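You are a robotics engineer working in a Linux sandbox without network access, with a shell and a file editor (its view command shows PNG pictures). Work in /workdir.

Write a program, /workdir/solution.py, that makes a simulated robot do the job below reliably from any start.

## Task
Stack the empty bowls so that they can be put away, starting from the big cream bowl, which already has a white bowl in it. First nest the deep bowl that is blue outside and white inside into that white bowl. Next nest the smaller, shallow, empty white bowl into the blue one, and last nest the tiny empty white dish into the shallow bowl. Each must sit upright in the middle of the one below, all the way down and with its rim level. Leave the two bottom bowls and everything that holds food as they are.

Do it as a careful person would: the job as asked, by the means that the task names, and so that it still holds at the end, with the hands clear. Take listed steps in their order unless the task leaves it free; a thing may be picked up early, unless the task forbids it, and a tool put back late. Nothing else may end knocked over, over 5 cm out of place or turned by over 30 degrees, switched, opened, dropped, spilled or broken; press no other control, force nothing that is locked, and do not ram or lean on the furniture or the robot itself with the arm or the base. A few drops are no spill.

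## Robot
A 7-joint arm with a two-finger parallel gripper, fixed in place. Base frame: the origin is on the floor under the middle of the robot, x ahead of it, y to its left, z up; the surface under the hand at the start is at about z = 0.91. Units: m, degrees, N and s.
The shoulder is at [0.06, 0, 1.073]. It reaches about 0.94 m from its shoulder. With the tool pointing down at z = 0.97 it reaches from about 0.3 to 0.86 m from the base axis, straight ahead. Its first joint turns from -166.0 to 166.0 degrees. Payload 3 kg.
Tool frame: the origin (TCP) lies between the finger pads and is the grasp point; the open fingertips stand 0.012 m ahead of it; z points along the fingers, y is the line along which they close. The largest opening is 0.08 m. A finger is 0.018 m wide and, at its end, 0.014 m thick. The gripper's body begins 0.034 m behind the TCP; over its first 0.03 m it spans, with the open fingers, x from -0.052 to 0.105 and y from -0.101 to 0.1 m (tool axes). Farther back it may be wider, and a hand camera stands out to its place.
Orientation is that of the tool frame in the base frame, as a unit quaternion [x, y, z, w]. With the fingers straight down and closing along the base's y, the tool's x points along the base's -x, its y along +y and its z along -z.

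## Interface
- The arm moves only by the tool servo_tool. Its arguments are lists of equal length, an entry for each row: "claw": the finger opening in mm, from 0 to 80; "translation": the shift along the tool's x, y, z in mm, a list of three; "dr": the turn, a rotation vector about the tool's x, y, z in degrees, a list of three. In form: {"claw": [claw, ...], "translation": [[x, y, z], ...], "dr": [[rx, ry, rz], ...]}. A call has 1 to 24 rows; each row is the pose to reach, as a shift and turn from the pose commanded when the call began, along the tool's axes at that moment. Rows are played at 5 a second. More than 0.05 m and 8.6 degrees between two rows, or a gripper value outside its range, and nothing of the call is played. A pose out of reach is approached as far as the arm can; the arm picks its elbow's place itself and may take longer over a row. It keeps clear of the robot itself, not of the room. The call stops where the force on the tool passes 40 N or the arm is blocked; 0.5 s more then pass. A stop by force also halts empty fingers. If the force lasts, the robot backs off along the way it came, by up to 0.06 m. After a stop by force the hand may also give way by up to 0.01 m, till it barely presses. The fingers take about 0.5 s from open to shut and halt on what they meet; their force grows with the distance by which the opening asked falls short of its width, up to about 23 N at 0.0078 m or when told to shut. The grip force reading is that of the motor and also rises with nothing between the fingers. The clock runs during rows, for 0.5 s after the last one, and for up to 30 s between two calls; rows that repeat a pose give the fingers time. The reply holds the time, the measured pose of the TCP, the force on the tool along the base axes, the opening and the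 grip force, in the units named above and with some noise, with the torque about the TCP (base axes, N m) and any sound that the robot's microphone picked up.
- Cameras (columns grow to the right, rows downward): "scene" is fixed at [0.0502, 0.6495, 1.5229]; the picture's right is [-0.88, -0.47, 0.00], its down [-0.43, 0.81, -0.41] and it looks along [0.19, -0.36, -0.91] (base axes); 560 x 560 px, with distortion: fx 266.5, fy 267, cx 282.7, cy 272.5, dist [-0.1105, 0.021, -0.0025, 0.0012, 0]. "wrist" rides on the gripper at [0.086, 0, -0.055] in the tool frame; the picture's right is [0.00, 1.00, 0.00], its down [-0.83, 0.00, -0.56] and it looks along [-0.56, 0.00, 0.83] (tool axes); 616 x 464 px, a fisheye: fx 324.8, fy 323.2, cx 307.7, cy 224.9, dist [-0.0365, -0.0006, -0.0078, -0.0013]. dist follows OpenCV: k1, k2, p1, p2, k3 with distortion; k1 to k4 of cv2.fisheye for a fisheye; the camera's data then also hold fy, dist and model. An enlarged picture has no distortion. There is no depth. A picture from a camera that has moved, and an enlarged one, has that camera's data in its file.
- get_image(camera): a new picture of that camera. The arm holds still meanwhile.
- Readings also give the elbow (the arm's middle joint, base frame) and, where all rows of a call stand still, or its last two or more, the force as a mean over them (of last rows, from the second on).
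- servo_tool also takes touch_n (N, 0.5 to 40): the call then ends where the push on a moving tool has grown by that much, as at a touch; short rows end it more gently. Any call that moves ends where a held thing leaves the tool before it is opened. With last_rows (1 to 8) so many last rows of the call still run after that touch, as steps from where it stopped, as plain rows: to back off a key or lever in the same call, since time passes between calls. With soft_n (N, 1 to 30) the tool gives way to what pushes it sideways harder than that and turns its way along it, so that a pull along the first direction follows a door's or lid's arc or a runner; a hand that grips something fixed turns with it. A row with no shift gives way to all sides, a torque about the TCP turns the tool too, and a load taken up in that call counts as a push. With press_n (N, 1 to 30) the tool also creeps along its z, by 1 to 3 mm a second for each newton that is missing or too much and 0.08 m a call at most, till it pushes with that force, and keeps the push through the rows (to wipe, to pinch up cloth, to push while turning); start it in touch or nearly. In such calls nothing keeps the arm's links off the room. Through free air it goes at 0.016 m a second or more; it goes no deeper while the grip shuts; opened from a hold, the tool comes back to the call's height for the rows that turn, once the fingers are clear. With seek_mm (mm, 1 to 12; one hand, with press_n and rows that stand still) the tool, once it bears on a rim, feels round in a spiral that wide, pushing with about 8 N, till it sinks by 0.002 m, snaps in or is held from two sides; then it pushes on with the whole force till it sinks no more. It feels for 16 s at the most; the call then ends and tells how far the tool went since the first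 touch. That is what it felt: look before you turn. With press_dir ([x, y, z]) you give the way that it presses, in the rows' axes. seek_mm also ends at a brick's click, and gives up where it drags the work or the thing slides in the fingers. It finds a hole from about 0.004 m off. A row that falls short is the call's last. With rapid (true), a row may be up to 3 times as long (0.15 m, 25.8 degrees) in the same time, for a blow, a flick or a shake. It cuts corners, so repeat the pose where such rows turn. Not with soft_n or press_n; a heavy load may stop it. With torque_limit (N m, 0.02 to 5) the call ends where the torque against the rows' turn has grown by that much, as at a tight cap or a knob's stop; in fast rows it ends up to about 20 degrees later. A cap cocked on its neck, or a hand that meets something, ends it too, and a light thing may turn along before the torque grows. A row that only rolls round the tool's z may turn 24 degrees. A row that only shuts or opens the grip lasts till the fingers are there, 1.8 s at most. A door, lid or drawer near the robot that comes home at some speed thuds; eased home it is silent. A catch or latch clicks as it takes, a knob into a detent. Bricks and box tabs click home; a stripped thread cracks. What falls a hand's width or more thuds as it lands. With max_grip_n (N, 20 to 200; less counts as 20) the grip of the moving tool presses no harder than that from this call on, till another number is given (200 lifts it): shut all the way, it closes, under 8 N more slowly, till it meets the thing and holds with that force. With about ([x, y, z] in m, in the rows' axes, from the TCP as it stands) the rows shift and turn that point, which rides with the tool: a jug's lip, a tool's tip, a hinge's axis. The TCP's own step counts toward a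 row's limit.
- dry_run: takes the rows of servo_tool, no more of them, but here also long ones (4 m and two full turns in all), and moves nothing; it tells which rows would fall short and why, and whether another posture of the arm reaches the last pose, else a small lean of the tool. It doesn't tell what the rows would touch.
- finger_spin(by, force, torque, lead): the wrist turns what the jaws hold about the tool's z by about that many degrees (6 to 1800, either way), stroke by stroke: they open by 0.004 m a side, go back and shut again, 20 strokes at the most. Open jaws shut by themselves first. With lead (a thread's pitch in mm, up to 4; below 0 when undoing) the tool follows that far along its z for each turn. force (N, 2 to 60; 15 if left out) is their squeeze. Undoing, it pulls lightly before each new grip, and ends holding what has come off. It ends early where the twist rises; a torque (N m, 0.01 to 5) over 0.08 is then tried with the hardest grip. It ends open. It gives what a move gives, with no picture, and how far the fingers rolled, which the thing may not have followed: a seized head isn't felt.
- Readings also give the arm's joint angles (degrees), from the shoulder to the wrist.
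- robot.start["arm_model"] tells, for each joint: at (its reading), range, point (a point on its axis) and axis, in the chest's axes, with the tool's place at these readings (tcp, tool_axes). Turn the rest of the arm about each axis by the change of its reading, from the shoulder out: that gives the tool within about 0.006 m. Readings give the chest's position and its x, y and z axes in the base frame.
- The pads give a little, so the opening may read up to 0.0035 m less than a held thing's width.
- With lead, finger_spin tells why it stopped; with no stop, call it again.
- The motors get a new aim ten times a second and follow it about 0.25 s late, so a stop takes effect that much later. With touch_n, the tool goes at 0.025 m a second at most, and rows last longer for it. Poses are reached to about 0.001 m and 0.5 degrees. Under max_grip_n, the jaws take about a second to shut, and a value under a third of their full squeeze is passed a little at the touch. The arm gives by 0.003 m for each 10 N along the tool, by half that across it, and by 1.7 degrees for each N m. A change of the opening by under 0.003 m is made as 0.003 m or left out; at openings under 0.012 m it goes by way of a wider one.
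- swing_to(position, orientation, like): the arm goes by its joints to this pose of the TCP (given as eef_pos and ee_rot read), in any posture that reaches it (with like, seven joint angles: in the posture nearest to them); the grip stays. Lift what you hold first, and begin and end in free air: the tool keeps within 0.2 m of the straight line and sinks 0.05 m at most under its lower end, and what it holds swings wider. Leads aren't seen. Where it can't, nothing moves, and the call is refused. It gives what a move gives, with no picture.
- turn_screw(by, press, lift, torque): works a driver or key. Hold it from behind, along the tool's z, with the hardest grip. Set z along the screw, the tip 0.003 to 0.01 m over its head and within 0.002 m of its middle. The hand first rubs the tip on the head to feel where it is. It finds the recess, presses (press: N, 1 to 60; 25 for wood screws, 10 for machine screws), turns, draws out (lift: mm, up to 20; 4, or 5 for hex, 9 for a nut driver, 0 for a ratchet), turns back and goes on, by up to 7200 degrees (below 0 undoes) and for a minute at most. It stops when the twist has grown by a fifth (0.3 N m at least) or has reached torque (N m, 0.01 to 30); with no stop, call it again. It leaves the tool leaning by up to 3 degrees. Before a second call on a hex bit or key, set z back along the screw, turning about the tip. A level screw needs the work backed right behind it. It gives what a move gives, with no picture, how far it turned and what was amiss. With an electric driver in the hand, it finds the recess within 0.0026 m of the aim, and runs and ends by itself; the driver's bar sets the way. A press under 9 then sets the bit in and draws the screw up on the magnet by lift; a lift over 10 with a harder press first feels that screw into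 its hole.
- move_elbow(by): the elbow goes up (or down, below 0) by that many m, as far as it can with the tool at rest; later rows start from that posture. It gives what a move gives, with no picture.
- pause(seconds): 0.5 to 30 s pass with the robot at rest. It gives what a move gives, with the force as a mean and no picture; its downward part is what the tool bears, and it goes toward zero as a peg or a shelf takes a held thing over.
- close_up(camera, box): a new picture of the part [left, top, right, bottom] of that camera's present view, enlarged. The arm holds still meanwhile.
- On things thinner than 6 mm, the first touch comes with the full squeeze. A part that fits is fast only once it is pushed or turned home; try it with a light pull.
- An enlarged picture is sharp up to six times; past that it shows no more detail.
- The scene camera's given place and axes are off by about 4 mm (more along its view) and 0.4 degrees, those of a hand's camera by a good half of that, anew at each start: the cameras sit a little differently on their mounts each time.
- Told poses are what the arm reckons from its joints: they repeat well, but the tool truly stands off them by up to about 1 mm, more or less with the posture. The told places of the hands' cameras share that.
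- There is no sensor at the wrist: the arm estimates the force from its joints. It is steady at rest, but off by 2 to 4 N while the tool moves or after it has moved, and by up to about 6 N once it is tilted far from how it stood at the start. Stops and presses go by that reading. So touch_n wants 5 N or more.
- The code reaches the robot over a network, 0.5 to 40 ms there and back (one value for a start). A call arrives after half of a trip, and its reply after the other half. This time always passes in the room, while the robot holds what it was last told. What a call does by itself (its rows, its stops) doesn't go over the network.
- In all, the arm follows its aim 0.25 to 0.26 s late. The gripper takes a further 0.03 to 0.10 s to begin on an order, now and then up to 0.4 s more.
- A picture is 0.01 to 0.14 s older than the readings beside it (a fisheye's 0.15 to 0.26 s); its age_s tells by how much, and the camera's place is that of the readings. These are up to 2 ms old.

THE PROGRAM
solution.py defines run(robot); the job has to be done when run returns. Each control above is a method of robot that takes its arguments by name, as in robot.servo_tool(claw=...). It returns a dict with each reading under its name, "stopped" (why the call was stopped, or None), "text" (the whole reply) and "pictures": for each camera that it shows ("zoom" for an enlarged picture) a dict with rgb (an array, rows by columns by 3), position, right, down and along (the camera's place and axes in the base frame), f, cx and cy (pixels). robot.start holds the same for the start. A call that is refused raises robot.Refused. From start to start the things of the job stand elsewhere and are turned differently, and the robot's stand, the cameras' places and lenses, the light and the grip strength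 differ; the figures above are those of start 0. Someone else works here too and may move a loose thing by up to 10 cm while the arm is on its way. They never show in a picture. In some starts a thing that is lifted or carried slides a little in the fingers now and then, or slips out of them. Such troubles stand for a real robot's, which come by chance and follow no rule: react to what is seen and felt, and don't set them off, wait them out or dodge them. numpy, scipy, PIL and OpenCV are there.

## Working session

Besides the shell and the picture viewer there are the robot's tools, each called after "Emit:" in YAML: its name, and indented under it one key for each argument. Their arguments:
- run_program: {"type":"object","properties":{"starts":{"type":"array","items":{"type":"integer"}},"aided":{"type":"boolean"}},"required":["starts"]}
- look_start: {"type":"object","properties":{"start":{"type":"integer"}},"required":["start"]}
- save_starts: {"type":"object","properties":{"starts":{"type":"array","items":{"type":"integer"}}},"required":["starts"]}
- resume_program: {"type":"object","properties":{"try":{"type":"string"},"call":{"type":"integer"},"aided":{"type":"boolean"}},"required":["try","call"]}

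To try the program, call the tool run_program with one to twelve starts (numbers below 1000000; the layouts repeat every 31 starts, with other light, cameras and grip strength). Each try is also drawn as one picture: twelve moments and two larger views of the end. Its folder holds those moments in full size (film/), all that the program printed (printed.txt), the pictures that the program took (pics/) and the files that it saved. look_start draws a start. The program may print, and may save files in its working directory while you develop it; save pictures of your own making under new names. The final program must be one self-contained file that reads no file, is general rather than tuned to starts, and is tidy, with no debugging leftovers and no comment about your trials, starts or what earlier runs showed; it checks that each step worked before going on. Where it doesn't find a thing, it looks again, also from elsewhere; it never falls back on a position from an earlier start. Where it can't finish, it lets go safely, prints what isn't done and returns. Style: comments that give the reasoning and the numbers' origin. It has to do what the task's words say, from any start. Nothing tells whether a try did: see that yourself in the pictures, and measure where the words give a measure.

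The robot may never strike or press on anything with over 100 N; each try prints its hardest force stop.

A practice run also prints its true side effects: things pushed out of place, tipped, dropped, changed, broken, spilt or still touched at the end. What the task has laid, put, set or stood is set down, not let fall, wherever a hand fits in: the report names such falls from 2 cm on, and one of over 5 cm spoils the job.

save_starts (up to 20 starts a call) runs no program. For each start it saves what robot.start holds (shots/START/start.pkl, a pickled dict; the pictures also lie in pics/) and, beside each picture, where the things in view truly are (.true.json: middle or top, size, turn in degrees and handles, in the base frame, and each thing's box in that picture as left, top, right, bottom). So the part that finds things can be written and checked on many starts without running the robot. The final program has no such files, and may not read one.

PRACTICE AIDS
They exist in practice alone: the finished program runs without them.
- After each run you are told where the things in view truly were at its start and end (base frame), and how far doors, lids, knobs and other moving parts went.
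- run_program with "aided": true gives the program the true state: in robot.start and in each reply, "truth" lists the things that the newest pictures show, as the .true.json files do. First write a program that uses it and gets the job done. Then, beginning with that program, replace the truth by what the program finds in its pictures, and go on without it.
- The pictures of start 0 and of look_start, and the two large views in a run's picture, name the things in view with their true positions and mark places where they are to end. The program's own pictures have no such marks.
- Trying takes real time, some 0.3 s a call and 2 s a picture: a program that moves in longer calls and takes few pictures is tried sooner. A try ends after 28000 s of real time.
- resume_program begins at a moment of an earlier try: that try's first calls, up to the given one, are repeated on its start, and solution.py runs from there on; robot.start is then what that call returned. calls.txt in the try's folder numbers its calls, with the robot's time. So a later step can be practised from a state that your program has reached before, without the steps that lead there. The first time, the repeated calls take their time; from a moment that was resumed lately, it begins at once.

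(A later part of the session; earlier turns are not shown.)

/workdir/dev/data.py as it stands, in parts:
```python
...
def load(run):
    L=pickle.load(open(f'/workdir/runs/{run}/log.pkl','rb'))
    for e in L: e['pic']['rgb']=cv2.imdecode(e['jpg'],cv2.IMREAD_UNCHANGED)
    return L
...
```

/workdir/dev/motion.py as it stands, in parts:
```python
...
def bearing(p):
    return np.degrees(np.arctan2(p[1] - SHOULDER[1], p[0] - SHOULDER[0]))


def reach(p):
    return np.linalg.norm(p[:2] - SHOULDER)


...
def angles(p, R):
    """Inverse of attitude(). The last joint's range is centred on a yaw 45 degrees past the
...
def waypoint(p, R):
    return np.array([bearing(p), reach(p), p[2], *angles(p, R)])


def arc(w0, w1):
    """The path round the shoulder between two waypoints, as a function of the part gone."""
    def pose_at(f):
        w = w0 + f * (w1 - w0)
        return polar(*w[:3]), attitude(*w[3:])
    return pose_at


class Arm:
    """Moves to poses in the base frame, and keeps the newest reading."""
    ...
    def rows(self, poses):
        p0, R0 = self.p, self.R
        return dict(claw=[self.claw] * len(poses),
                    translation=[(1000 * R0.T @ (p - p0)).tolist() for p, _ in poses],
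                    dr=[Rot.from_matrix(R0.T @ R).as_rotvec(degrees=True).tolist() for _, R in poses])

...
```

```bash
        is over `slack` too high. The aim lies 5 mm deeper, which the arm's give takes up."""
        arm, bowl = self.arm, self.load.bowl
        self.last_seen[bowl] = p + R @ self.load.rim.centre
        if self.carry(p + 0.035 * UP, R, 0.015):
            self.feel_to(p - 0.005 * UP, R, 0.009)
        if self.load and arm.p[2] < p[2] + slack:
            if bowl is not BLUE:
                arm.move(arm.p + 0.0015 * UP, R)  # 5 N of push is 1.5 mm of give
            self.let_go(bowl)

    def place(self):
        """Carry the load over the stack, check that the stack is still there, and set it in."""
        arm, (bowl, held, (p, R)) = self.arm, self.load
        if not self.lift():
            return

        def seat():
            return level(self.stack[BELOW[bowl]].centre, bowl.nested)
        yaw = self.choose_yaw(bowl, seat(), self.clutter[WHITE], np.clip(angles(p, R)[0] - bearing(p), 0, 90))
        R = attitude(yaw, GRIPS[bowl].roll)
        R = tipping(R @ held.axis).T @ R  # levels the bowl
        # Places beside and above, from which to look if the load hides a stack that has been moved.
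        asides = [attitude(yaw) @ [x, y, -0.07] for x, y in ((0.1, 0), (0, 0.1), (0, -0.1), (-0.1, 0))]
        aside = np.zeros(3)
        for _ in range(8):
            p = seat().centre - R @ held.centre
            if not self.carry(np.array([*p[:2], carry_z(bowl)]) + aside, R, 0.03):
                return
            shift = self.stack_shift(bowl)
            if shift is None:
                if not asides:
                    return
                aside = asides.pop(0)
            elif shift.any() or aside.any():
                self.stack = {b: Rim(rim.centre + shift, rim.axis) for b, rim in self.stack.items()}
                aside = np.zeros(3)
            else:
                # A bowl that has slid in the fingers lands early, but by less than the grip's depth.
                self.times_set[bowl] += 1
                self.set_down(p, R, GRIPS[bowl].depth)
                return

    def put_back(self):
        """Set a bowl that is still in the hand down where it was taken, or as near as the arm gets."""
        if self.load:
            self.lift()
        if self.load:
            p, R = self.load.origin
            self.carry([*p[:2], carry_z(self.load.bowl)], R, 0.03)
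            if self.load:
                self.set_down(np.array([*self.arm.p[:2], p[2]]), self.arm.R, np.inf)

    # The plan.

    def left(self):
        return [bowl for bowl in ORDER if bowl not in self.stack]

    def work(self):
        """Each round looks at the next bowl, and either finds it seated or sets it into the stack.
        So a bowl that was moved, missed, dropped or badly set is simply met again in the next one."""
        if not self.arm.leave_start():
            raise GiveUp("the arm found no way to the counter")
        self.stack[WHITE] = self.search(WHITE, self.inspect_base)
        for _ in range(24):  # two rounds a bowl if all goes well
            bowl = self.left()[0]
            rim = self.search(bowl, self.inspect)
            if self.left()[0] is not bowl:
                continue
            # A small misfit that outlasts new settings is the views' own error, and is let pass.
            if self.misfit(bowl, rim) < np.clip(0.75 + 0.25 * self.times_set[bowl], 1.0, 1.5):
                self.stack[bowl] = rim
                if not self.left():
                    return
            elif self.pick(bowl, rim):
                self.place()
                self.put_back()
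        raise GiveUp(f"the {self.left()[0].name} could not be set level in the middle")


def run(robot):
    job = Job(robot)
    try:
        job.work()
        print("Done: all three bowls are nested.")
    except (GiveUp, robot.Refused) as why:
        print(f"Not done: {', '.join(bowl.name for bowl in job.left())} not nested, because {why}.")
    finally:
        job.put_back()
        job.rise()
E
python - <<'E'
s=open('/workdir/dev/hook.py').read()
s=s.replace("load=state['job'].load and (state['job'].load[0].name,*map(tuple,state['job'].load[1:3]))","load=state['job'].load and (state['job'].load[0].name,tuple(state['job'].load[1]))")
s=s.replace("if n in('pick','let_go','press_to')","if n in('pick','let_go','feel_to')").replace("if n in('check_hold','check_stack') and","if n in('stack_shift',) and")
s=s.replace("HOOKED='sweep leads inspect_base inspect choose_yaw pick press_to let_go check_hold check_stack place seated'","HOOKED='sweep leads inspect_base inspect choose_yaw pick feel_to let_go stack_shift place misfit'")
s=s.replace("_run = run\n","_run = run\ndef tilt(axis): return np.degrees(np.arccos(min(axis[2], 1.0)))\n")
s=s.replace("r['stopped'][-45:])","r['stopped'][:60])")
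s=s.replace("    t0=time.time()\n    try","    t0=time.time()\n    if 'INJECT' in globals(): INJECT(say,known)\n    try")
open('/workdir/dev/hook.py','w').write(s)
E
cat > rep.sh <<'E'
#!/bin/sh
# short report of a batch: rep.sh 015
cd /workdir
for d in runs/$1_start*; do echo "== $d $(grep END $d/notes.txt | cut -c1-50)"; grep -E "MOVED|REFUSED|SHORT|left the tool|passed its limit|pick .*False|feel_to.*False|inspect.*> None|stack_shift.*None|INJ|FINAL" $d/notes.txt | cut -c1-170; echo "   widths: $(grep -E ' pick ' $d/notes.txt | grep -v False | sed -E 's/.*pick ([a-z]+).* w ([0-9.]+).*/\1 \2/' | tr '\n' ' ') sweeps $(grep -c sweep $d/notes.txt) misfits $(grep misfit $d/notes.txt | awk '$NF<5{printf "%s%s ",substr($4,1,1),$NF}') heldz $(grep stack_shift $d/notes.txt | sed -E 's/.*err \[.*, .*, (.*)\] true.*/\1/' | tr '\n' ' ')"; done
E
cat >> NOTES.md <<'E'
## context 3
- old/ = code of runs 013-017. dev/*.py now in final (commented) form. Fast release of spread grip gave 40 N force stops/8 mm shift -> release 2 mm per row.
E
./build.sh; python -m pyflakes solution.py 2>&1 | head; awk 'length>120' dev/motion.py dev/vision.py dev/job.py
```

```text
python3.13: No module named pyflakes
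        self.overview = [self.look_from(polar(b, radius, z), attitude(b, 0, pitch)) for b in first - 30.0 * np.arange(5)]
```

Emit:
run_program:
  starts: [9]
  aided: true

```text
start 9: the program ran to its end; ended at 246 s after 151 calls; force stops 0; side effects: none; picture: runs/022_start9/film.png
truly, at the start (base frame, m): cereal bowl middle [0.061, 0.498, 0.944], turned 52.0 degrees; rice bowl top [0.311, 0.382, 0.926], turned -45.0 degrees; small white bowl middle [0.099, 0.711, 0.931], turned -45.0 degrees; rice bowl top [0.061, 0.498, 0.918], turned 52.0 degrees; sauce dish middle [0.242, 0.602, 0.923], turned 22.0 degrees; white bowl top [0.099, 0.711, 0.916], turned -45.0 degrees; peeled chestnut middle [-0.147, 0.707, 0.963], turned -159.0 degrees; peeled chestnut middle [-0.122, 0.711, 0.952], turned -143.0 degrees; spring onion piece middle [-0.378, 0.523, 0.954], turned 22.0 degrees; front right burner knob middle [-0.284, 0.442, 0.866], turned to 180.0 degrees (shut 0.0, open 270.0); peeled chestnut middle [-0.159, 0.729, 0.973], turned 136.0 degrees; peeled chestnut middle [-0.17, 0.698, 0.944], turned 141.0 degrees; peeled chestnut middle [-0.141, 0.706, 0.94], turned -28.0 degrees; peeled chestnut middle [-0.125, 0.736, 0.966], turned -50.0 degrees; spring onion piece middle [-0.393, 0.523, 0.955], turned 28.0 degrees; peeled chestnut middle [-0.103, 0.741, 0.962], turned -152.0 degrees
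truly, at the end (base frame, m): cereal bowl middle [0.308, 0.383, 0.977], turned 0.0 degrees; rice bowl top [0.311, 0.382, 0.926], turned -45.0 degrees; small white bowl middle [0.308, 0.383, 0.971], turned -74.0 degrees; rice bowl top [0.308, 0.383, 0.951], turned 0.0 degrees; sauce dish middle [0.308, 0.384, 0.969], turned 26.0 degrees; white bowl top [0.308, 0.383, 0.957], turned -74.0 degrees; lid middle [0.522, 0.327, 1.093], turned -45.0 degrees; serving bowl middle [0.311, 0.382, 0.96], turned -45.0 degrees; cereal bowl middle [0.311, 0.382, 0.952], turned -45.0 degrees; soy sauce bottle middle [0.522, 0.327, 1.004], turned -45.0 degrees; dial middle [0.615, 0.375, 0.958], turned to 0.0 degrees (shut 0.0, open 355.0); goji berry dish middle [0.364, 0.683, 0.928], turned -45.0 degrees; kitchen timer middle [0.615, 0.375, 0.927], turned -35.0 degrees
truly, parts that move: front right burner knob turns from 0 (shut) to 270 (open) degrees: 180 at the start, 180 to 180 on the way, 180 at the end; dial turns from 0 (shut) to 355 (open) degrees: 0 at the start, 0 to 0 on the way, 0 at the end; kitchen scale tare button slides from 0 (shut) to 2 (open) mm: -0 at the start, -0 to -0 on the way, -0 at the end; cutlery drawer slides from 0 (shut) to 420 (open) mm: 0 at the start, 0 to 0 on the way, 0 at the end
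Done: all three bowls are nested.
```

```bash
cd /workdir && ./rep.sh 022; sed -n 8,30p runs/022_start9/notes.txt | cut -c1-170
```

```text
== runs/022_start9  246.0 END 44 pictures 374 s real
  53.9 MOVED blue [0.061, 0.498, 0.944] [-0.013, 0.56, 0.944] 0 tcp [-0.02, 0.5666, 1.0761]
  60.9 #17 pick blue Rim([0.06, 0.498, 0.978],0.0) -> False w 29.6 tcp [-0.0211, 0.5655, 1.0764]
 246.0 FINAL ('blue', [-3.0, 1.0, 25.0], 0) ('sh', [0.0, 0.0, -6.0], 1) ('dish', [0.0, 1.0, -2.0], 1)
   widths: blue 4.2 sh 73.3 dish 37.2  sweeps 1 misfits b0.48 b0.56 s0.12 b0.50 s0.19 d0.24  heldz -0.3 0.6 -0.2 
  47.1    sight blue 3 1 [[Rim([0.06, 0.498, 0.977],0.0),0.84],[Rim([-0.054, 0.568, 0.978],0.0),0.15]]
  47.1 #15 inspect blue [0.059, 0.499, 0.977] -> Rim([0.06, 0.498, 0.978],0.0) [0.06, 0.4982, 0.978] tilt 0.0 err [-1.0, 0.2, 0.0] true tilt 0
  47.1 #15 misfit blue Rim([0.06, 0.498, 0.978],0.0) -> 55.28 
  47.1 #15 choose_yaw blue Rim([0.06, 0.498, 0.978],0.0) .. 30 -> 50.00 
  52.8    fit blue 1 [0.0608, 0.4981, 0.9764] tilt 0.1 err [-0.1, 0.1, -1.6] true tilt 0 0.77
  53.9 MOVED blue [0.061, 0.498, 0.944] [-0.013, 0.56, 0.944] 0 tcp [-0.02, 0.5666, 1.0761]
  58.9 #16 feel_to [-0.004, 0.553, 1.013] .. 0.00 -> True w 29.6 tcp [-0.0036, 0.5524, 1.013]
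  58.9    fit blue 1 [0.0608, 0.4981, 0.978] tilt 0.0 err [73.8, -61.9, 0.0] true tilt 0 0.04
  60.9 #17 pick blue Rim([0.06, 0.498, 0.978],0.0) -> False w 29.6 tcp [-0.0211, 0.5655, 1.0764]
  69.7    sight blue 3 1 [[Rim([-0.013, 0.56, 0.977],0.1),0.81],[Rim([-0.04, 0.578, 0.977],0.0),0.17]]
  69.7 #20 inspect blue [0.06, 0.498, 0.978] -> Rim([-0.013, 0.56, 0.978],0.0) [-0.0127, 0.5599, 0.978] tilt 0.0 err [0.3, -0.1, 0.0] true tilt 0
  69.7 #20 misfit blue Rim([-0.013, 0.56, 0.978],0.0) -> 73.83 
  69.7 #20 choose_yaw blue Rim([-0.013, 0.56, 0.978],0.0) .. 30 -> 87.39 
  75.4    fit blue 1 [-0.0131, 0.5605, 0.9766] tilt 0.1 err [-0.1, 0.5, -1.4] true tilt 0 0.62
  81.5 #21 feel_to [-0.098, 0.564, 1.013] .. 0.00 -> True w 29.6 tcp [-0.0986, 0.5648, 1.0141]
  81.5    fit blue 1 [-0.0124, 0.56, 0.9765] tilt 0.0 err [0.6, 0.0, -1.5] true tilt 0 0.64
  86.5 #22 feel_to [-0.084, 0.563, 0.971] .. 0.00 -> True w 29.6 tcp [-0.0836, 0.5632, 0.9709]
  87.4 #22 pick blue Rim([-0.013, 0.56, 0.978],0.0) -> True w 4.2 tcp [-0.0835, 0.5634, 0.9713]
  91.4 #22 choose_yaw blue Rim([0.311, 0.382, 1.011],0.0) .. 0.00 -> 36.72 
  96.2    fit white 1 [0.3106, 0.3821, 0.9839] tilt 0.0 err [-0.3, 0.1, -1.1] true tilt 0 0.72
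  96.2 #23 stack_shift blue -> [0.0, 0.0, 0.0] held [0.3114, 0.3811, 1.1057] tilt 0.4 err [2.6, 0.0, -0.3] true tilt 1 w 3.9
 101.4 stop [0.2684, 0.4391, 1.004] [-0.6, -0.5, -1.1] w 0.0039 stopped in row 12: the force on the tool changed by as much 
 101.4 #23 feel_to [0.268, 0.439, 0.999] .. 0.01 -> True w 3.9 tcp [0.2684, 0.4391, 1.004]
```

Emit:
run_program:
  starts: [10,11,12,13,14,15,16,17,18,19]
  aided: true

```text
start 10: the program ran to its end; ended at 3 s after 7 calls; force stops 0; side effects: none; picture: runs/023_start10/film.png
truly, at the start (base frame, m): cereal bowl middle [0.021, 0.485, 0.944], turned -56.0 degrees; rice bowl top [0.346, 0.346, 0.926], turned -45.0 degrees; small white bowl middle [0.135, 0.675, 0.931], turned -45.0 degrees; rice bowl top [0.021, 0.485, 0.918], turned -56.0 degrees; sauce dish middle [0.255, 0.584, 0.923], turned 95.0 degrees; white bowl top [0.135, 0.675, 0.916], turned -45.0 degrees; spring onion piece middle [-0.343, 0.488, 0.954], turned 22.0 degrees; spring onion piece middle [-0.358, 0.488, 0.955], turned 28.0 degrees; clay pot middle [-0.389, 0.53, 0.993], turned -45.0 degrees; peeled chestnut middle [-0.111, 0.672, 0.963], turned -159.0 degrees; ginger slice middle [-0.375, 0.473, 0.952], turned -45.0 degrees; peeled chestnut middle [-0.123, 0.694, 0.973], turned 136.0 degrees; spring onion piece middle [-0.377, 0.493, 0.956], turned -164.0 degrees; peeled chestnut middle [-0.135, 0.663, 0.944], turned 141.0 degrees; ginger slice middle [-0.345, 0.587, 0.953], turned -47.0 degrees; spring onion piece middle [-0.367, 0.535, 0.953], turned 148.0 degrees
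truly, at the end (base frame, m): cereal bowl middle [0.021, 0.485, 0.944], turned -56.0 degrees; rice bowl top [0.346, 0.346, 0.926], turned -45.0 degrees; small white bowl middle [0.135, 0.675, 0.931], turned -45.0 degrees; rice bowl top [0.021, 0.485, 0.918], turned -56.0 degrees; sauce dish middle [0.255, 0.584, 0.923], turned 95.0 degrees; white bowl top [0.135, 0.675, 0.916], turned -45.0 degrees; spring onion piece middle [-0.343, 0.488, 0.954], turned 22.0 degrees; spring onion piece middle [-0.358, 0.488, 0.955], turned 28.0 degrees; clay pot middle [-0.389, 0.53, 0.993], turned -45.0 degrees; peeled chestnut middle [-0.111, 0.672, 0.963], turned -159.0 degrees; peeled chestnut middle [-0.123, 0.694, 0.973], turned 136.0 degrees; ginger slice middle [-0.375, 0.473, 0.952], turned -45.0 degrees; spring onion piece middle [-0.377, 0.493, 0.956], turned -164.0 degrees; peeled chestnut middle [-0.135, 0.663, 0.944], turned 141.0 degrees; ginger slice middle [-0.345, 0.587, 0.953], turned -47.0 degrees; spring onion piece middle [-0.367, 0.535, 0.953], turned 148.0 degrees
Not done: blue bowl, shallow bowl, tiny dish not nested, because the arm found no way to the counter.

start 11: the program ran to its end; ended at 224 s after 134 calls; force stops 0; side effects: none; picture: runs/023_start11/film.png
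truly, at the start (base frame, m): cereal bowl middle [0.023, 0.561, 0.944], turned -15.0 degrees; rice bowl top [0.346, 0.417, 0.926], turned -45.0 degrees; small white bowl middle [0.135, 0.746, 0.931], turned -45.0 degrees; rice bowl top [0.023, 0.561, 0.918], turned -15.0 degrees; sauce dish middle [0.285, 0.647, 0.923], turned -79.0 degrees; white bowl top [0.135, 0.746, 0.916], turned -45.0 degrees; lid middle [0.557, 0.362, 1.093], turned -45.0 degrees; serving bowl middle [0.346, 0.417, 0.96], turned -45.0 degrees; cereal bowl middle [0.346, 0.417, 0.952], turned -45.0 degrees; soy sauce bottle middle [0.557, 0.362, 1.004], turned -45.0 degrees
truly, at the end (base frame, m): cereal bowl middle [0.346, 0.414, 0.977], turned -54.0 degrees; rice bowl top [0.347, 0.417, 0.926], turned -45.0 degrees; small white bowl middle [0.346, 0.414, 0.971], turned -74.0 degrees; rice bowl top [0.346, 0.414, 0.951], turned -54.0 degrees; sauce dish middle [0.346, 0.414, 0.969], turned -64.0 degrees; white bowl top [0.346, 0.414, 0.957], turned -74.0 degrees; lid middle [0.557, 0.362, 1.093], turned -45.0 degrees; serving bowl middle [0.346, 0.417, 0.96], turned -45.0 degrees; cereal bowl middle [0.347, 0.417, 0.952], turned -45.0 degrees; soy sauce bottle middle [0.557, 0.362, 1.004], turned -45.0 degrees; dial middle [0.651, 0.41, 0.958], turned to 0.0 degrees (shut 0.0, open 355.0); goji berry dish middle [0.4, 0.718, 0.928], turned -45.0 degrees; kitchen timer middle [0.651, 0.41, 0.927], turned -35.0 degrees
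truly, parts that move: dial turns from 0 (shut) to 355 (open) degrees: 0 at the start, 0 to 0 on the way, 0 at the end; kitchen scale tare button slides from 0 (shut) to 2 (open) mm: -0 at the start, -0 to -0 on the way, -0 at the end; front right burner knob turns from 0 (shut) to 270 (open) degrees: 180 at the start, 180 to 180 on the way, 180 at the end
Done: all three bowls are nested.

start 12: the program ran to its end; ended at 218 s after 135 calls; force stops 0; side effects: none; picture: runs/023_start12/film.png
truly, at the start (base frame, m): cereal bowl middle [0.025, 0.509, 0.944], turned -105.0 degrees; rice bowl top [0.311, 0.382, 0.926], turned -45.0 degrees; small white bowl middle [0.1, 0.711, 0.931], turned -45.0 degrees; rice bowl top [0.025, 0.509, 0.918], turned -105.0 degrees; sauce dish middle [0.212, 0.646, 0.923], turned -141.0 degrees; white bowl top [0.1, 0.711, 0.916], turned -45.0 degrees; lid middle [0.522, 0.327, 1.093], turned -45.0 degrees; soy sauce bottle middle [0.522, 0.327, 1.004], turned -45.0 degrees; serving bowl middle [0.311, 0.382, 0.96], turned -45.0 degrees; cereal bowl middle [0.311, 0.382, 0.952], turned -45.0 degrees; dial middle [0.615, 0.375, 0.958], turned to 0.0 degrees (shut 0.0, open 355.0); kitchen timer middle [0.615, 0.375, 0.927], turned -35.0 degrees; kitchen scale tare button middle [0.699, 0.141, 0.929], slid to -0.0 (shut 0.0, open 0.002); kitchen scale middle [0.721, 0.24, 0.919], turned -45.0 degrees
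truly, at the end (base frame, m): cereal bowl middle [0.312, 0.382, 0.977], turned -139.0 degrees; rice bowl top [0.311, 0.382, 0.926], turned -45.0 degrees; small white bowl middle [0.312, 0.382, 0.971], turned -75.0 degrees; rice bowl top [0.312, 0.382, 0.951], turned -139.0 degrees; sauce dish middle [0.312, 0.382, 0.969], turned -161.0 degrees; white bowl top [0.312, 0.383, 0.957], turned -75.0 degrees; lid middle [0.522, 0.327, 1.093], turned -45.0 degrees; serving bowl middle [0.311, 0.382, 0.96], turned -45.0 degrees; cereal bowl middle [0.311, 0.382, 0.952], turned -45.0 degrees; soy sauce bottle middle [0.522, 0.327, 1.004], turned -45.0 degrees; dial middle [0.615, 0.375, 0.958], turned to 0.0 degrees (shut 0.0, open 355.0); goji berry dish middle [0.364, 0.682, 0.928], turned -45.0 degrees; kitchen timer middle [0.615, 0.375, 0.927], turned -35.0 degrees
truly, parts that move: dial turns from 0 (shut) to 355 (open) degrees: 0 at the start, 0 to 0 on the way, 0 at the end; kitchen scale tare button slides from 0 (shut) to 2 (open) mm: -0 at the start, -0 to -0 on the way, -0 at the end; front right burner knob turns from 0 (shut) to 270 (open) degrees: 180 at the start, 180 to 180 on the way, 180 at the end
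Done: all three bowls are nested.

start 13: the program ran to its end; ended at 242 s after 155 calls; force stops 0; side effects: none; picture: runs/023_start13/film.png
truly, at the start (base frame, m): cereal bowl middle [0.044, 0.505, 0.944], turned -20.0 degrees; rice bowl top [0.311, 0.382, 0.926], turned -45.0 degrees; small white bowl middle [0.1, 0.711, 0.931], turned -45.0 degrees; rice bowl top [0.044, 0.505, 0.918], turned -20.0 degrees; sauce dish middle [0.251, 0.63, 0.923], turned -173.0 degrees; white bowl top [0.1, 0.711, 0.916], turned -45.0 degrees; lid middle [0.522, 0.327, 1.093], turned -45.0 degrees; serving bowl middle [0.311, 0.382, 0.96], turned -45.0 degrees; cereal bowl middle [0.311, 0.382, 0.952], turned -45.0 degrees; soy sauce bottle middle [0.522, 0.327, 1.004], turned -45.0 degrees; goji berry dish middle [0.364, 0.682, 0.928], turned -45.0 degrees; dial middle [0.615, 0.375, 0.958], turned to 0.0 degrees (shut 0.0, open 355.0)
truly, at the end (base frame, m): cereal bowl middle [0.313, 0.382, 0.977], turned -70.0 degrees; rice bowl top [0.311, 0.382, 0.926], turned -45.0 degrees; small white bowl middle [0.313, 0.382, 0.971], turned -76.0 degrees; rice bowl top [0.313, 0.382, 0.951], turned -70.0 degrees; sauce dish middle [0.314, 0.381, 0.969], turned -170.0 degrees; white bowl top [0.313, 0.382, 0.957], turned -76.0 degrees; lid middle [0.522, 0.327, 1.093], turned -45.0 degrees; serving bowl middle [0.311, 0.382, 0.96], turned -45.0 degrees; cereal bowl middle [0.311, 0.382, 0.952], turned -45.0 degrees; soy sauce bottle middle [0.522, 0.327, 1.004], turned -45.0 degrees; dial middle [0.615, 0.375, 0.958], turned to 0.0 degrees (shut 0.0, open 355.0); goji berry dish middle [0.364, 0.682, 0.928], turned -45.0 degrees; kitchen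 timer middle [0.615, 0.375, 0.927], turned -35.0 degrees
truly, parts that move: dial turns from 0 (shut) to 355 (open) degrees: 0 at the start, 0 to 0 on the way, 0 at the end; kitchen scale tare button slides from 0 (shut) to 2 (open) mm: -0 at the start, -0 to -0 on the way, -0 at the end; cutlery drawer slides from 0 (shut) to 420 (open) mm: 0 at the start, 0 to 0 on the way, 0 at the end
Done: all three bowls are nested.

start 14: the program ran to its end; ended at 222 s after 134 calls; force stops 0; side effects: none; picture: runs/023_start14/film.png
truly, at the start (base frame, m): cereal bowl middle [0.052, 0.455, 0.944], turned 41.0 degrees; rice bowl top [0.311, 0.382, 0.926], turned -45.0 degrees; small white bowl middle [0.1, 0.711, 0.931], turned -45.0 degrees; rice bowl top [0.052, 0.455, 0.918], turned 41.0 degrees; sauce dish middle [0.203, 0.63, 0.923], turned 21.0 degrees; white bowl top [0.1, 0.711, 0.916], turned -45.0 degrees; lid middle [0.522, 0.327, 1.093], turned -45.0 degrees; serving bowl middle [0.311, 0.382, 0.96], turned -45.0 degrees; soy sauce bottle middle [0.522, 0.327, 1.004], turned -45.0 degrees; cereal bowl middle [0.311, 0.382, 0.952], turned -45.0 degrees; dial middle [0.615, 0.375, 0.958], turned to 0.0 degrees (shut 0.0, open 355.0); kitchen timer middle [0.615, 0.375, 0.927], turned -35.0 degrees; goji berry dish middle [0.364, 0.682, 0.928], turned -45.0 degrees
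truly, at the end (base frame, m): cereal bowl middle [0.31, 0.381, 0.977], turned 37.0 degrees; rice bowl top [0.311, 0.382, 0.926], turned -45.0 degrees; small white bowl middle [0.309, 0.381, 0.972], turned -75.0 degrees; rice bowl top [0.31, 0.381, 0.951], turned 37.0 degrees; sauce dish middle [0.31, 0.381, 0.97], turned 10.0 degrees; white bowl top [0.309, 0.381, 0.957], turned -75.0 degrees; lid middle [0.522, 0.327, 1.093], turned -45.0 degrees; serving bowl middle [0.311, 0.382, 0.96], turned -45.0 degrees; cereal bowl middle [0.311, 0.382, 0.952], turned -45.0 degrees; soy sauce bottle middle [0.522, 0.327, 1.004], turned -45.0 degrees; dial middle [0.615, 0.375, 0.958], turned to 0.0 degrees (shut 0.0, open 355.0); goji berry dish middle [0.364, 0.682, 0.928], turned -45.0 degrees; kitchen timer middle [0.615, 0.375, 0.927], turned -35.0 degrees
truly, parts that move: dial turns from 0 (shut) to 355 (open) degrees: 0 at the start, 0 to 0 on the way, 0 at the end; kitchen scale tare button slides from 0 (shut) to 2 (open) mm: -0 at the start, -0 to -0 on the way, -0 at the end; cutlery drawer slides from 0 (shut) to 420 (open) mm: 0 at the start, 0 to 0 on the way, 0 at the end
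Done: all three bowls are nested.

start 15: the program ran to its end; ended at 244 s after 140 calls; force stops 0; side effects: none; picture: runs/023_start15/film.png
truly, at the start (base frame, m): cereal bowl middle [0.082, 0.549, 0.944], turned 19.0 degrees; rice bowl top [0.382, 0.382, 0.926], turned -45.0 degrees; small white bowl middle [0.17, 0.711, 0.931], turned -45.0 degrees; rice bowl top [0.082, 0.549, 0.918], turned 19.0 degrees; sauce dish middle [0.278, 0.608, 0.923], turned -146.0 degrees; white bowl top [0.17, 0.711, 0.916], turned -45.0 degrees; spring onion piece middle [-0.307, 0.523, 0.954], turned 22.0 degrees; spring onion piece middle [-0.322, 0.523, 0.955], turned 28.0 degrees; ginger slice middle [-0.34, 0.508, 0.952], turned -45.0 degrees; garlic clove middle [-0.362, 0.495, 0.954], turned -114.0 degrees; front right burner knob middle [-0.213, 0.442, 0.866], turned to 180.0 degrees (shut 0.0, open 270.0); spring onion piece middle [-0.342, 0.529, 0.956], turned -164.0 degrees; rear right burner knob middle [-0.296, 0.359, 0.866], turned to 0.0 degrees (shut 0.0, open 270.0); clay pot middle [-0.354, 0.566, 0.993], turned -45.0 degrees; spring onion piece middle [-0.394, 0.507, 0.959], turned 140.0 degrees; ginger slice middle [-0.407, 0.493, 0.963], turned -56.0 degrees
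truly, at the end (base frame, m): cereal bowl middle [0.38, 0.381, 0.977], turned -48.0 degrees; rice bowl top [0.382, 0.382, 0.926], turned -45.0 degrees; small white bowl middle [0.38, 0.381, 0.972], turned -75.0 degrees; rice bowl top [0.38, 0.381, 0.951], turned -48.0 degrees; sauce dish middle [0.381, 0.384, 0.969], turned -166.0 degrees; white bowl top [0.38, 0.381, 0.957], turned -75.0 degrees; lid middle [0.592, 0.327, 1.093], turned -45.0 degrees; serving bowl middle [0.382, 0.382, 0.96], turned -45.0 degrees; cereal bowl middle [0.382, 0.382, 0.952], turned -45.0 degrees; soy sauce bottle middle [0.592, 0.327, 1.004], turned -45.0 degrees; dial middle [0.686, 0.375, 0.958], turned to 0.0 degrees (shut 0.0, open 355.0); goji berry dish middle [0.435, 0.683, 0.928], turned -45.0 degrees; kitchen timer middle [0.686, 0.375, 0.927], turned -35.0 degrees
truly, parts that move: front right burner knob turns from 0 (shut) to 270 (open) degrees: 180 at the start, 180 to 180 on the way, 180 at the end; rear right burner knob turns from 0 (shut) to 270 (open) degrees: 0 at the start, 0 to 0 on the way, 0 at the end; dial turns from 0 (shut) to 355 (open) degrees: 0 at the start, 0 to 0 on the way, 0 at the end
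Done: all three bowls are nested.

start 16: the program ran to its end; ended at 244 s after 140 calls; force stops 0; side effects: none; picture: runs/023_start16/film.png
truly, at the start (base frame, m): cereal bowl middle [0.125, 0.435, 0.944], turned -136.0 degrees; rice bowl top [0.382, 0.382, 0.926], turned -45.0 degrees; small white bowl middle [0.17, 0.711, 0.931], turned -45.0 degrees; rice bowl top [0.125, 0.435, 0.918], turned -136.0 degrees; sauce dish middle [0.274, 0.602, 0.923], turned 143.0 degrees; white bowl top [0.17, 0.711, 0.916], turned -45.0 degrees; spring onion piece middle [-0.307, 0.523, 0.954], turned 22.0 degrees; spring onion piece middle [-0.322, 0.523, 0.955], turned 28.0 degrees; ginger slice middle [-0.34, 0.508, 0.952], turned -45.0 degrees; garlic clove middle [-0.362, 0.495, 0.954], turned -114.0 degrees; spring onion piece middle [-0.341, 0.529, 0.956], turned -164.0 degrees; clay pot middle [-0.353, 0.566, 0.993], turned -45.0 degrees; front right burner knob middle [-0.213, 0.442, 0.866], turned to 180.0 degrees (shut 0.0, open 270.0); spring onion piece middle [-0.394, 0.507, 0.959], turned 140.0 degrees; ginger slice middle [-0.407, 0.493, 0.963], turned -56.0 degrees; spring onion piece middle [-0.332, 0.57, 0.953], turned 148.0 degrees
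truly, at the end (base frame, m): cereal bowl middle [0.382, 0.381, 0.977], turned -150.0 degrees; rice bowl top [0.382, 0.382, 0.926], turned -45.0 degrees; small white bowl middle [0.381, 0.381, 0.972], turned -77.0 degrees; rice bowl top [0.382, 0.381, 0.951], turned -150.0 degrees; sauce dish middle [0.382, 0.381, 0.969], turned -128.0 degrees; white bowl top [0.381, 0.381, 0.957], turned -77.0 degrees; lid middle [0.593, 0.327, 1.093], turned -45.0 degrees; serving bowl middle [0.382, 0.382, 0.96], turned -45.0 degrees; cereal bowl middle [0.382, 0.382, 0.952], turned -45.0 degrees; soy sauce bottle middle [0.593, 0.327, 1.004], turned -45.0 degrees; dial middle [0.686, 0.375, 0.958], turned to 0.0 degrees (shut 0.0, open 355.0); goji berry dish middle [0.435, 0.682, 0.928], turned -45.0 degrees; kitchen timer middle [0.686, 0.375, 0.927], turned -35.0 degrees
truly, parts that move: front right burner knob turns from 0 (shut) to 270 (open) degrees: 180 at the start, 180 to 180 on the way, 180 at the end; dial turns from 0 (shut) to 355 (open) degrees: 0 at the start, 0 to 0 on the way, 0 at the end; cutlery drawer slides from 0 (shut) to 420 (open) mm: 0 at the start, 0 to 0 on the way, 0 at the end
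Done: all three bowls are nested.

start 17: the program ran to its end; ended at 242 s after 151 calls; force stops 0; side effects: none; picture: runs/023_start17/film.png
truly, at the start (base frame, m): cereal bowl middle [0.075, 0.499, 0.944], turned -145.0 degrees; rice bowl top [0.311, 0.382, 0.926], turned -45.0 degrees; small white bowl middle [0.099, 0.711, 0.931], turned -45.0 degrees; rice bowl top [0.075, 0.499, 0.918], turned -145.0 degrees; sauce dish middle [0.436, 0.543, 0.923], turned -97.0 degrees; white bowl top [0.099, 0.711, 0.916], turned -45.0 degrees; serving bowl middle [0.311, 0.382, 0.96], turned -45.0 degrees; cereal bowl middle [0.311, 0.382, 0.952], turned -45.0 degrees; lid middle [0.522, 0.327, 1.093], turned -45.0 degrees; soy sauce bottle middle [0.522, 0.327, 1.004], turned -45.0 degrees
truly, at the end (base frame, m): cereal bowl middle [0.311, 0.386, 0.977], turned -164.0 degrees; rice bowl top [0.311, 0.382, 0.926], turned -45.0 degrees; small white bowl middle [0.311, 0.386, 0.971], turned -82.0 degrees; rice bowl top [0.311, 0.386, 0.951], turned -164.0 degrees; sauce dish middle [0.31, 0.388, 0.969], turned 178.0 degrees; white bowl top [0.311, 0.386, 0.957], turned -82.0 degrees; serving bowl middle [0.311, 0.382, 0.96], turned -45.0 degrees; cereal bowl middle [0.311, 0.382, 0.952], turned -45.0 degrees; lid middle [0.522, 0.327, 1.093], turned -45.0 degrees; soy sauce bottle middle [0.522, 0.327, 1.004], turned -45.0 degrees; goji berry dish middle [0.364, 0.683, 0.928], turned -45.0 degrees; dial middle [0.615, 0.375, 0.958], turned to 0.0 degrees (shut 0.0, open 355.0); kitchen timer middle [0.615, 0.375, 0.927], turned -35.0 degrees
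truly, parts that move: dial turns from 0 (shut) to 355 (open) degrees: 0 at the start, 0 to 0 on the way, 0 at the end; kitchen scale tare button slides from 0 (shut) to 2 (open) mm: -0 at the start, -0 to -0 on the way, -0 at the end; cutlery drawer slides from 0 (shut) to 420 (open) mm: 0 at the start, 0 to 0 on the way, 0 at the end
Done: all three bowls are nested.

start 18: the program ran to its end; ended at 235 s after 151 calls; force stops 0; side effects: none; picture: runs/023_start18/film.png
truly, at the start (base frame, m): cereal bowl middle [0.053, 0.465, 0.944], turned 157.0 degrees; rice bowl top [0.311, 0.382, 0.926], turned -45.0 degrees; small white bowl middle [0.1, 0.711, 0.931], turned -45.0 degrees; rice bowl top [0.053, 0.465, 0.918], turned 157.0 degrees; sauce dish middle [0.189, 0.605, 0.923], turned -37.0 degrees; white bowl top [0.1, 0.711, 0.916], turned -45.0 degrees; serving bowl middle [0.311, 0.382, 0.96], turned -45.0 degrees; cereal bowl middle [0.311, 0.382, 0.952], turned -45.0 degrees; lid middle [0.522, 0.327, 1.093], turned -45.0 degrees; soy sauce bottle middle [0.522, 0.327, 1.004], turned -45.0 degrees; goji berry dish middle [0.364, 0.682, 0.928], turned -45.0 degrees; dial middle [0.615, 0.375, 0.958], turned to 0.0 degrees (shut 0.0, open 355.0)
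truly, at the end (base frame, m): cereal bowl middle [0.314, 0.383, 0.977], turned 166.0 degrees; rice bowl top [0.311, 0.382, 0.926], turned -45.0 degrees; small white bowl middle [0.314, 0.383, 0.971], turned -75.0 degrees; rice bowl top [0.314, 0.383, 0.951], turned 166.0 degrees; sauce dish middle [0.314, 0.38, 0.969], turned -55.0 degrees; white bowl top [0.314, 0.383, 0.957], turned -75.0 degrees; lid middle [0.522, 0.327, 1.093], turned -45.0 degrees; serving bowl middle [0.311, 0.382, 0.96], turned -45.0 degrees; cereal bowl middle [0.311, 0.382, 0.952], turned -45.0 degrees; soy sauce bottle middle [0.522, 0.327, 1.004], turned -45.0 degrees; dial middle [0.615, 0.375, 0.958], turned to 0.0 degrees (shut 0.0, open 355.0); goji berry dish middle [0.364, 0.682, 0.928], turned -45.0 degrees; kitchen timer middle [0.615, 0.375, 0.927], turned -35.0 degrees
truly, parts that move: dial turns from 0 (shut) to 355 (open) degrees: 0 at the start, 0 to 0 on the way, 0 at the end; kitchen scale tare button slides from 0 (shut) to 2 (open) mm: -0 at the start, -0 to -0 on the way, -0 at the end
Done: all three bowls are nested.

start 19: the program ran to its end; ended at 287 s after 167 calls; force stops 0; side effects: none; picture: runs/023_start19/film.png
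truly, at the start (base frame, m): cereal bowl middle [0.093, 0.46, 0.944], turned 151.0 degrees; rice bowl top [0.346, 0.346, 0.926], turned -45.0 degrees; small white bowl middle [0.135, 0.675, 0.931], turned -45.0 degrees; rice bowl top [0.093, 0.46, 0.918], turned 151.0 degrees; sauce dish middle [0.255, 0.57, 0.923], turned -176.0 degrees; white bowl top [0.135, 0.675, 0.916], turned -45.0 degrees; serving bowl middle [0.346, 0.346, 0.96], turned -45.0 degrees; cereal bowl middle [0.346, 0.346, 0.952], turned -45.0 degrees; peeled chestnut middle [-0.087, 0.676, 0.952], turned -143.0 degrees; peeled chestnut middle [-0.067, 0.706, 0.962], turned -152.0 degrees; peeled chestnut middle [-0.111, 0.672, 0.963], turned -159.0 degrees; peeled chestnut middle [-0.089, 0.701, 0.966], turned -50.0 degrees; peeled chestnut middle [-0.105, 0.67, 0.94], turned -28.0 degrees; peeled chestnut middle [-0.075, 0.7, 0.944], turned 19.0 degrees; peeled chestnut middle [-0.123, 0.694, 0.973], turned 136.0 degrees
truly, at the end (base frame, m): cereal bowl middle [0.347, 0.35, 0.977], turned 88.0 degrees; rice bowl top [0.347, 0.348, 0.926], turned -45.0 degrees; small white bowl middle [0.347, 0.35, 0.972], turned -79.0 degrees; rice bowl top [0.347, 0.35, 0.951], turned 88.0 degrees; sauce dish middle [0.347, 0.35, 0.969], turned -86.0 degrees; white bowl top [0.347, 0.35, 0.957], turned -79.0 degrees; lid middle [0.557, 0.291, 1.093], turned -45.0 degrees; serving bowl middle [0.346, 0.346, 0.96], turned -45.0 degrees; cereal bowl middle [0.347, 0.348, 0.952], turned -45.0 degrees; soy sauce bottle middle [0.557, 0.291, 1.004], turned -45.0 degrees; dial middle [0.651, 0.339, 0.958], turned to 0.0 degrees (shut 0.0, open 355.0); goji berry dish middle [0.4, 0.647, 0.928], turned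 -45.0 degrees; kitchen timer middle [0.651, 0.339, 0.927], turned -35.0 degrees
truly, parts that move: dial turns from 0 (shut) to 355 (open) degrees: 0 at the start, 0 to 0 on the way, 0 at the end; kitchen scale tare button slides from 0 (shut) to 2 (open) mm: -0 at the start, -0 to -0 on the way, -0 at the end; cutlery drawer slides from 0 (shut) to 420 (open) mm: 0 at the start, 0 to 0 on the way, 0 at the end
Done: all three bowls are nested.
```

```bash
cd /workdir && ./rep.sh 023; cat runs/023_start10/notes.txt runs/023_start10/calls.txt; python - <<'E'
import pickle,numpy as np
for s in range(40):
    d=pickle.load(open(f'/workdir/shots/{s}/start.pkl','rb'))
    p=np.array(d['eef_pos']); b=np.degrees(np.arctan2(p[1],p[0]-.06))
    if b>100: print(s,p,round(b),round(np.hypot(p[1],p[0]-.06),2),d['ee_rot'],d['joint angles'],d['elbow'])
E
```

```text
== runs/023_start10    3.4 END 0 pictures 65 s real
   3.4 FINAL ('sh', [114.0, 190.0, -13.0], 0) ('dish', [120.0, -91.0, -8.0], 0)
   widths:  sweeps 0 misfits  heldz 
== runs/023_start11  223.7 END 39 pictures 655 s real
 223.7 FINAL ('blue', [-1.0, -3.0, 25.0], 0) ('sh', [0.0, 0.0, -6.0], 0) ('dish', [0.0, 0.0, -2.0], 0)
   widths: blue 3.2 sh 71.6 dish 35.4  sweeps 1 misfits b0.66 b0.50 s0.20 b0.45 s0.21 d0.14  heldz 1.3 0.7 -0.4 
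== runs/023_start12  217.8 END 39 pictures 644 s real
  75.2 #18 feel_to [0.272, 0.323, 0.999] .. 0.01 -> False w 4.4 tcp [0.2718, 0.3226, 1.0086]
 217.8 FINAL ('blue', [1.0, 0.0, 25.0], 0) ('sh', [0.0, 0.0, -6.0], 0) ('dish', [0.0, 0.0, -2.0], 0)
   widths: blue 4.4 sh 73.6 dish 37.6  sweeps 1 misfits b0.36 b0.22 s0.24 b0.24 s0.20 d0.17  heldz 5.1 0.9 -0.6 
== runs/023_start13  242.5 END 44 pictures 821 s real
  63.0 stop [-0.0022, 0.5599, 1.0749] [0.3, -0.4, 0.2] w 0.0 stopped in row 6: the held thing left the tool; the commande
 242.5 FINAL ('blue', [2.0, 0.0, 25.0], 0) ('sh', [0.0, 0.0, -6.0], 0) ('dish', [1.0, -1.0, -2.0], 0)
   widths: blue 3.3 blue 4.5 sh 72.6 dish 36.3  sweeps 1 misfits b0.36 b0.37 s0.35 b0.36 s0.19 d0.23  heldz 1.9 1.2 0.4 
== runs/023_start14  222.1 END 39 pictures 673 s real
 222.1 FINAL ('blue', [-1.0, -1.0, 25.0], 0) ('sh', [-1.0, 0.0, -5.0], 1) ('dish', [1.0, 0.0, -2.0], 1)
   widths: blue 3.1 sh 73.4 dish 37.5  sweeps 1 misfits b0.41 b0.35 s0.09 b0.29 s0.31 d0.21  heldz -0.0 1.5 0.5 
== runs/023_start15  243.9 END 39 pictures 686 s real
 243.9 FINAL ('blue', [-2.0, -1.0, 25.0], 0) ('sh', [0.0, 0.0, -5.0], 0) ('dish', [1.0, 3.0, -3.0], 0)
   widths: blue 4.8 sh 73.1 dish 37.7  sweeps 1 misfits b0.31 b0.38 s0.19 b0.44 s0.23 d0.47  heldz 1.0 0.6 0.6 
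== runs/023_start16  243.9 END 39 pictures 698 s real
 243.9 FINAL ('blue', [0.0, -1.0, 25.0], 0) ('sh', [-1.0, 0.0, -5.0], 0) ('dish', [1.0, 0.0, -3.0], 0)
   widths: blue 3.7 sh 72.1 dish 37.1  sweeps 1 misfits b0.20 b0.30 s0.25 b0.27 s0.11 d0.18  heldz 0.3 0.7 -0.1 
== runs/023_start17  242.3 END 44 pictures 753 s real
 104.8 MOVED sh [0.099, 0.711, 0.931] [0.075, 0.648, 0.931] 0 tcp [0.0903, 0.7098, 1.037]
 111.7 #26 pick sh Rim([0.105, 0.718, 0.935],7.3) -> False w 55.4 tcp [0.0939, 0.7133, 1.0385]
 242.3 FINAL ('blue', [0.0, 4.0, 25.0], 0) ('sh', [0.0, 0.0, -6.0], 0) ('dish', [-1.0, 2.0, -2.0], 0)
   widths: blue 3.2 sh 69.0 dish 37.0  sweeps 1 misfits b0.68 b0.89 s0.08 b0.86 s0.13 d0.54  heldz -0.3 -0.4 -0.4 
== runs/023_start18  235.4 END 44 pictures 784 s real
  49.6 MOVED blue [0.053, 0.465, 0.944] [0.107, 0.449, 0.944] 0 tcp [-0.0144, 0.5454, 1.0752]
  56.5 #17 pick blue Rim([0.055, 0.464, 0.978],0.0) -> False w 29.7 tcp [-0.0129, 0.5442, 1.076]
 235.4 FINAL ('blue', [3.0, 1.0, 25.0], 0) ('sh', [0.0, 0.0, -6.0], 0) ('dish', [0.0, -3.0, -2.0], 0)
   widths: blue 3.2 sh 73.3 dish 37.8  sweeps 1 misfits b0.50 b0.39 s0.22 b0.44 s0.33 d0.54  heldz 1.0 0.1 -0.8 
== runs/023_start19  286.7 END 45 pictures 803 s real
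 286.7 FINAL ('blue', [0.0, 2.0, 25.0], 0) ('sh', [0.0, 0.0, -5.0], 1) ('dish', [0.0, 0.0, -3.0], 1)
   widths: blue 3.8 sh 73.5 dish 38.8 dish 39.9  sweeps 1 misfits b0.63 b0.51 s0.18 b0.54 s0.22 d1.17 b0.57 s0.22 d0.22  heldz 0.2 0.3 1.5 0.1 
   3.4 stop [-0.1674, 0.4665, 1.196] [1.4, 1.7, 1.3] w 0.08 stopped in row 3: the arm was blocked (arm near the robot's 
   3.4 FINAL ('sh', [114.0, 190.0, -13.0], 0) ('dish', [120.0, -91.0, -8.0], 0)
   3.4 END 0 pictures 65 s real
1 0.0 s dry_run
2 0.1 s dry_run
3 0.1 s dry_run
4 0.1 s dry_run
5 0.2 s dry_run
6 1.3 s servo_tool
7 3.4 s servo_tool
3 [-0.0259  0.4844  1.2337] 100 0.49 [-0.001, 1.0, 0.0, 0.0] [47.8, -18.2, 44.3, 108.0, 12.6, 85.4, 89.5] [-0.0111, 0.0071, 1.392]
4 [-0.1962  0.3605  1.2731] 125 0.44 [-0.001, 1.0, 0.001, -0.001] [53.8, -37.8, 48.8, 108.3, 27.8, 97.6, 99.8] [-0.079, -0.085, 1.3559]
7 [-0.1236  0.3689  1.1782] 116 0.41 [-0.002, 1.0, 0.0, 0.0] [47.8, -48.3, 49.2, 127.5, 34.4, 89.1, 84.6] [-0.1208, -0.106, 1.3231]
9 [-0.0864  0.4012  1.2487] 110 0.43 [0.0, 1.0, 0.0, -0.001] [86.7, -24.8, 18.1, 116.5, 7.6, 87.2, 102.9] [0.0311, -0.06, 1.3931]
10 [-0.1677  0.4664  1.1781] 116 0.52 [0.0, 1.0, 0.0, 0.0] [103.9, -8.0, 11.4, 111.8, 1.6, 76.1, 114.7] [0.0362, 0.031, 1.3967]
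15 [-0.1652  0.3377  1.2107] 124 0.41 [-0.001, 1.0, 0.0, 0.0] [53.2, -49.5, 47.1, 123.4, 34.0, 94.3, 91.0] [-0.1101, -0.127, 1.3209]
16 [-0.171   0.3731  1.2236] 122 0.44 [0.001, 1.0, 0.0, 0.001] [53.2, -39.7, 49.2, 117.2, 28.9, 91.2, 95.6] [-0.0859, -0.0909, 1.3502]
27 [-0.1665  0.5344  1.2763] 113 0.58 [-0.001, 1.0, 0.0, 0.0] [127.1, 5.9, -15.3, 81.0, 1.6, 93.2, 111.9] [0.01, 0.102, 1.3789]
32 [-0.0426  0.4831  1.2127] 102 0.49 [-0.001, 1.0, -0.001, 0.0] [51.2, -17.8, 43.7, 111.0, 12.3, 82.3, 91.8] [-0.0088, 0.0052, 1.3919]
```

Emit:
save_starts:
  starts: [1000,1001,1002,1003,1004,1005,1006,1007,1008,1009,1010,1011,1012,1013,1014,1015,1016,1017,1018,1019]

```text
shots/1000: start.pkl, pics/000_scene.true.json, pics/000_wrist.true.json
shots/1001: start.pkl, pics/000_scene.true.json, pics/000_wrist.true.json
shots/1002: start.pkl, pics/000_scene.true.json, pics/000_wrist.true.json
shots/1003: start.pkl, pics/000_scene.true.json, pics/000_wrist.true.json
shots/1004: start.pkl, pics/000_scene.true.json, pics/000_wrist.true.json
shots/1005: start.pkl, pics/000_scene.true.json, pics/000_wrist.true.json
shots/1006: start.pkl, pics/000_scene.true.json, pics/000_wrist.true.json
shots/1007: start.pkl, pics/000_scene.true.json, pics/000_wrist.true.json
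shots/1008: start.pkl, pics/000_scene.true.json, pics/000_wrist.true.json
shots/1009: start.pkl, pics/000_scene.true.json, pics/000_wrist.true.json
shots/1010: start.pkl, pics/000_scene.true.json, pics/000_wrist.true.json
shots/1011: start.pkl, pics/000_scene.true.json, pics/000_wrist.true.json
shots/1012: start.pkl, pics/000_scene.true.json, pics/000_wrist.true.json
shots/1013: start.pkl, pics/000_scene.true.json, pics/000_wrist.true.json
shots/1014: start.pkl, pics/000_scene.true.json, pics/000_wrist.true.json
shots/1015: start.pkl, pics/000_scene.true.json, pics/000_wrist.true.json
shots/1016: start.pkl, pics/000_scene.true.json, pics/000_wrist.true.json
shots/1017: start.pkl, pics/000_scene.true.json, pics/000_wrist.true.json
shots/1018: start.pkl, pics/000_scene.true.json, pics/000_wrist.true.json
shots/1019: start.pkl, pics/000_scene.true.json, pics/000_wrist.true.json
```

```bash
cd /workdir && cat > solution.py <<'E'
E
cat dev/motion.py > solution.py; cat >> solution.py <<'E'
def run(robot):
    arm=Arm(robot)
    w0 = waypoint(arm.p, arm.R); print(w0.round(2))
    b=70; home = [b, 0.5, 1.25, b, 0, 0]
    route=[w0, [w0[0], max(w0[1], 0.5), 1.25, w0[3], 0, 0], home]
    legs = [arc(np.array(begin, float), np.array(end, float)) for begin, end in zip(route, route[1:])]
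    print(robot.dry_run(**arm.rows([leg(f) for leg in legs for f in np.arange(1, 13) / 12]))['text'][:900])
    print(robot.dry_run(**arm.rows([arc(w0,np.array(home,float))(f) for f in np.arange(1, 25) / 24]))['text'][:900])
    p,R=arc(w0,np.array(home,float))(1)
    upright = [bearing(p), 200 * (reach(p) - 0.52), 0, 100, 0, 90, bearing(p) - angles(p, R)[0]]
    try:
        r=robot.swing_to(position=p.tolist(), like=upright, orientation=Rot.from_matrix(R).as_quat().tolist()); print(r['eef_pos'],r['joint angles'],r['stopped'])
    except robot.Refused as e: print('REFUSED',e)
    print(robot.start['arm_model'])
E
```

```text
(no output)
```

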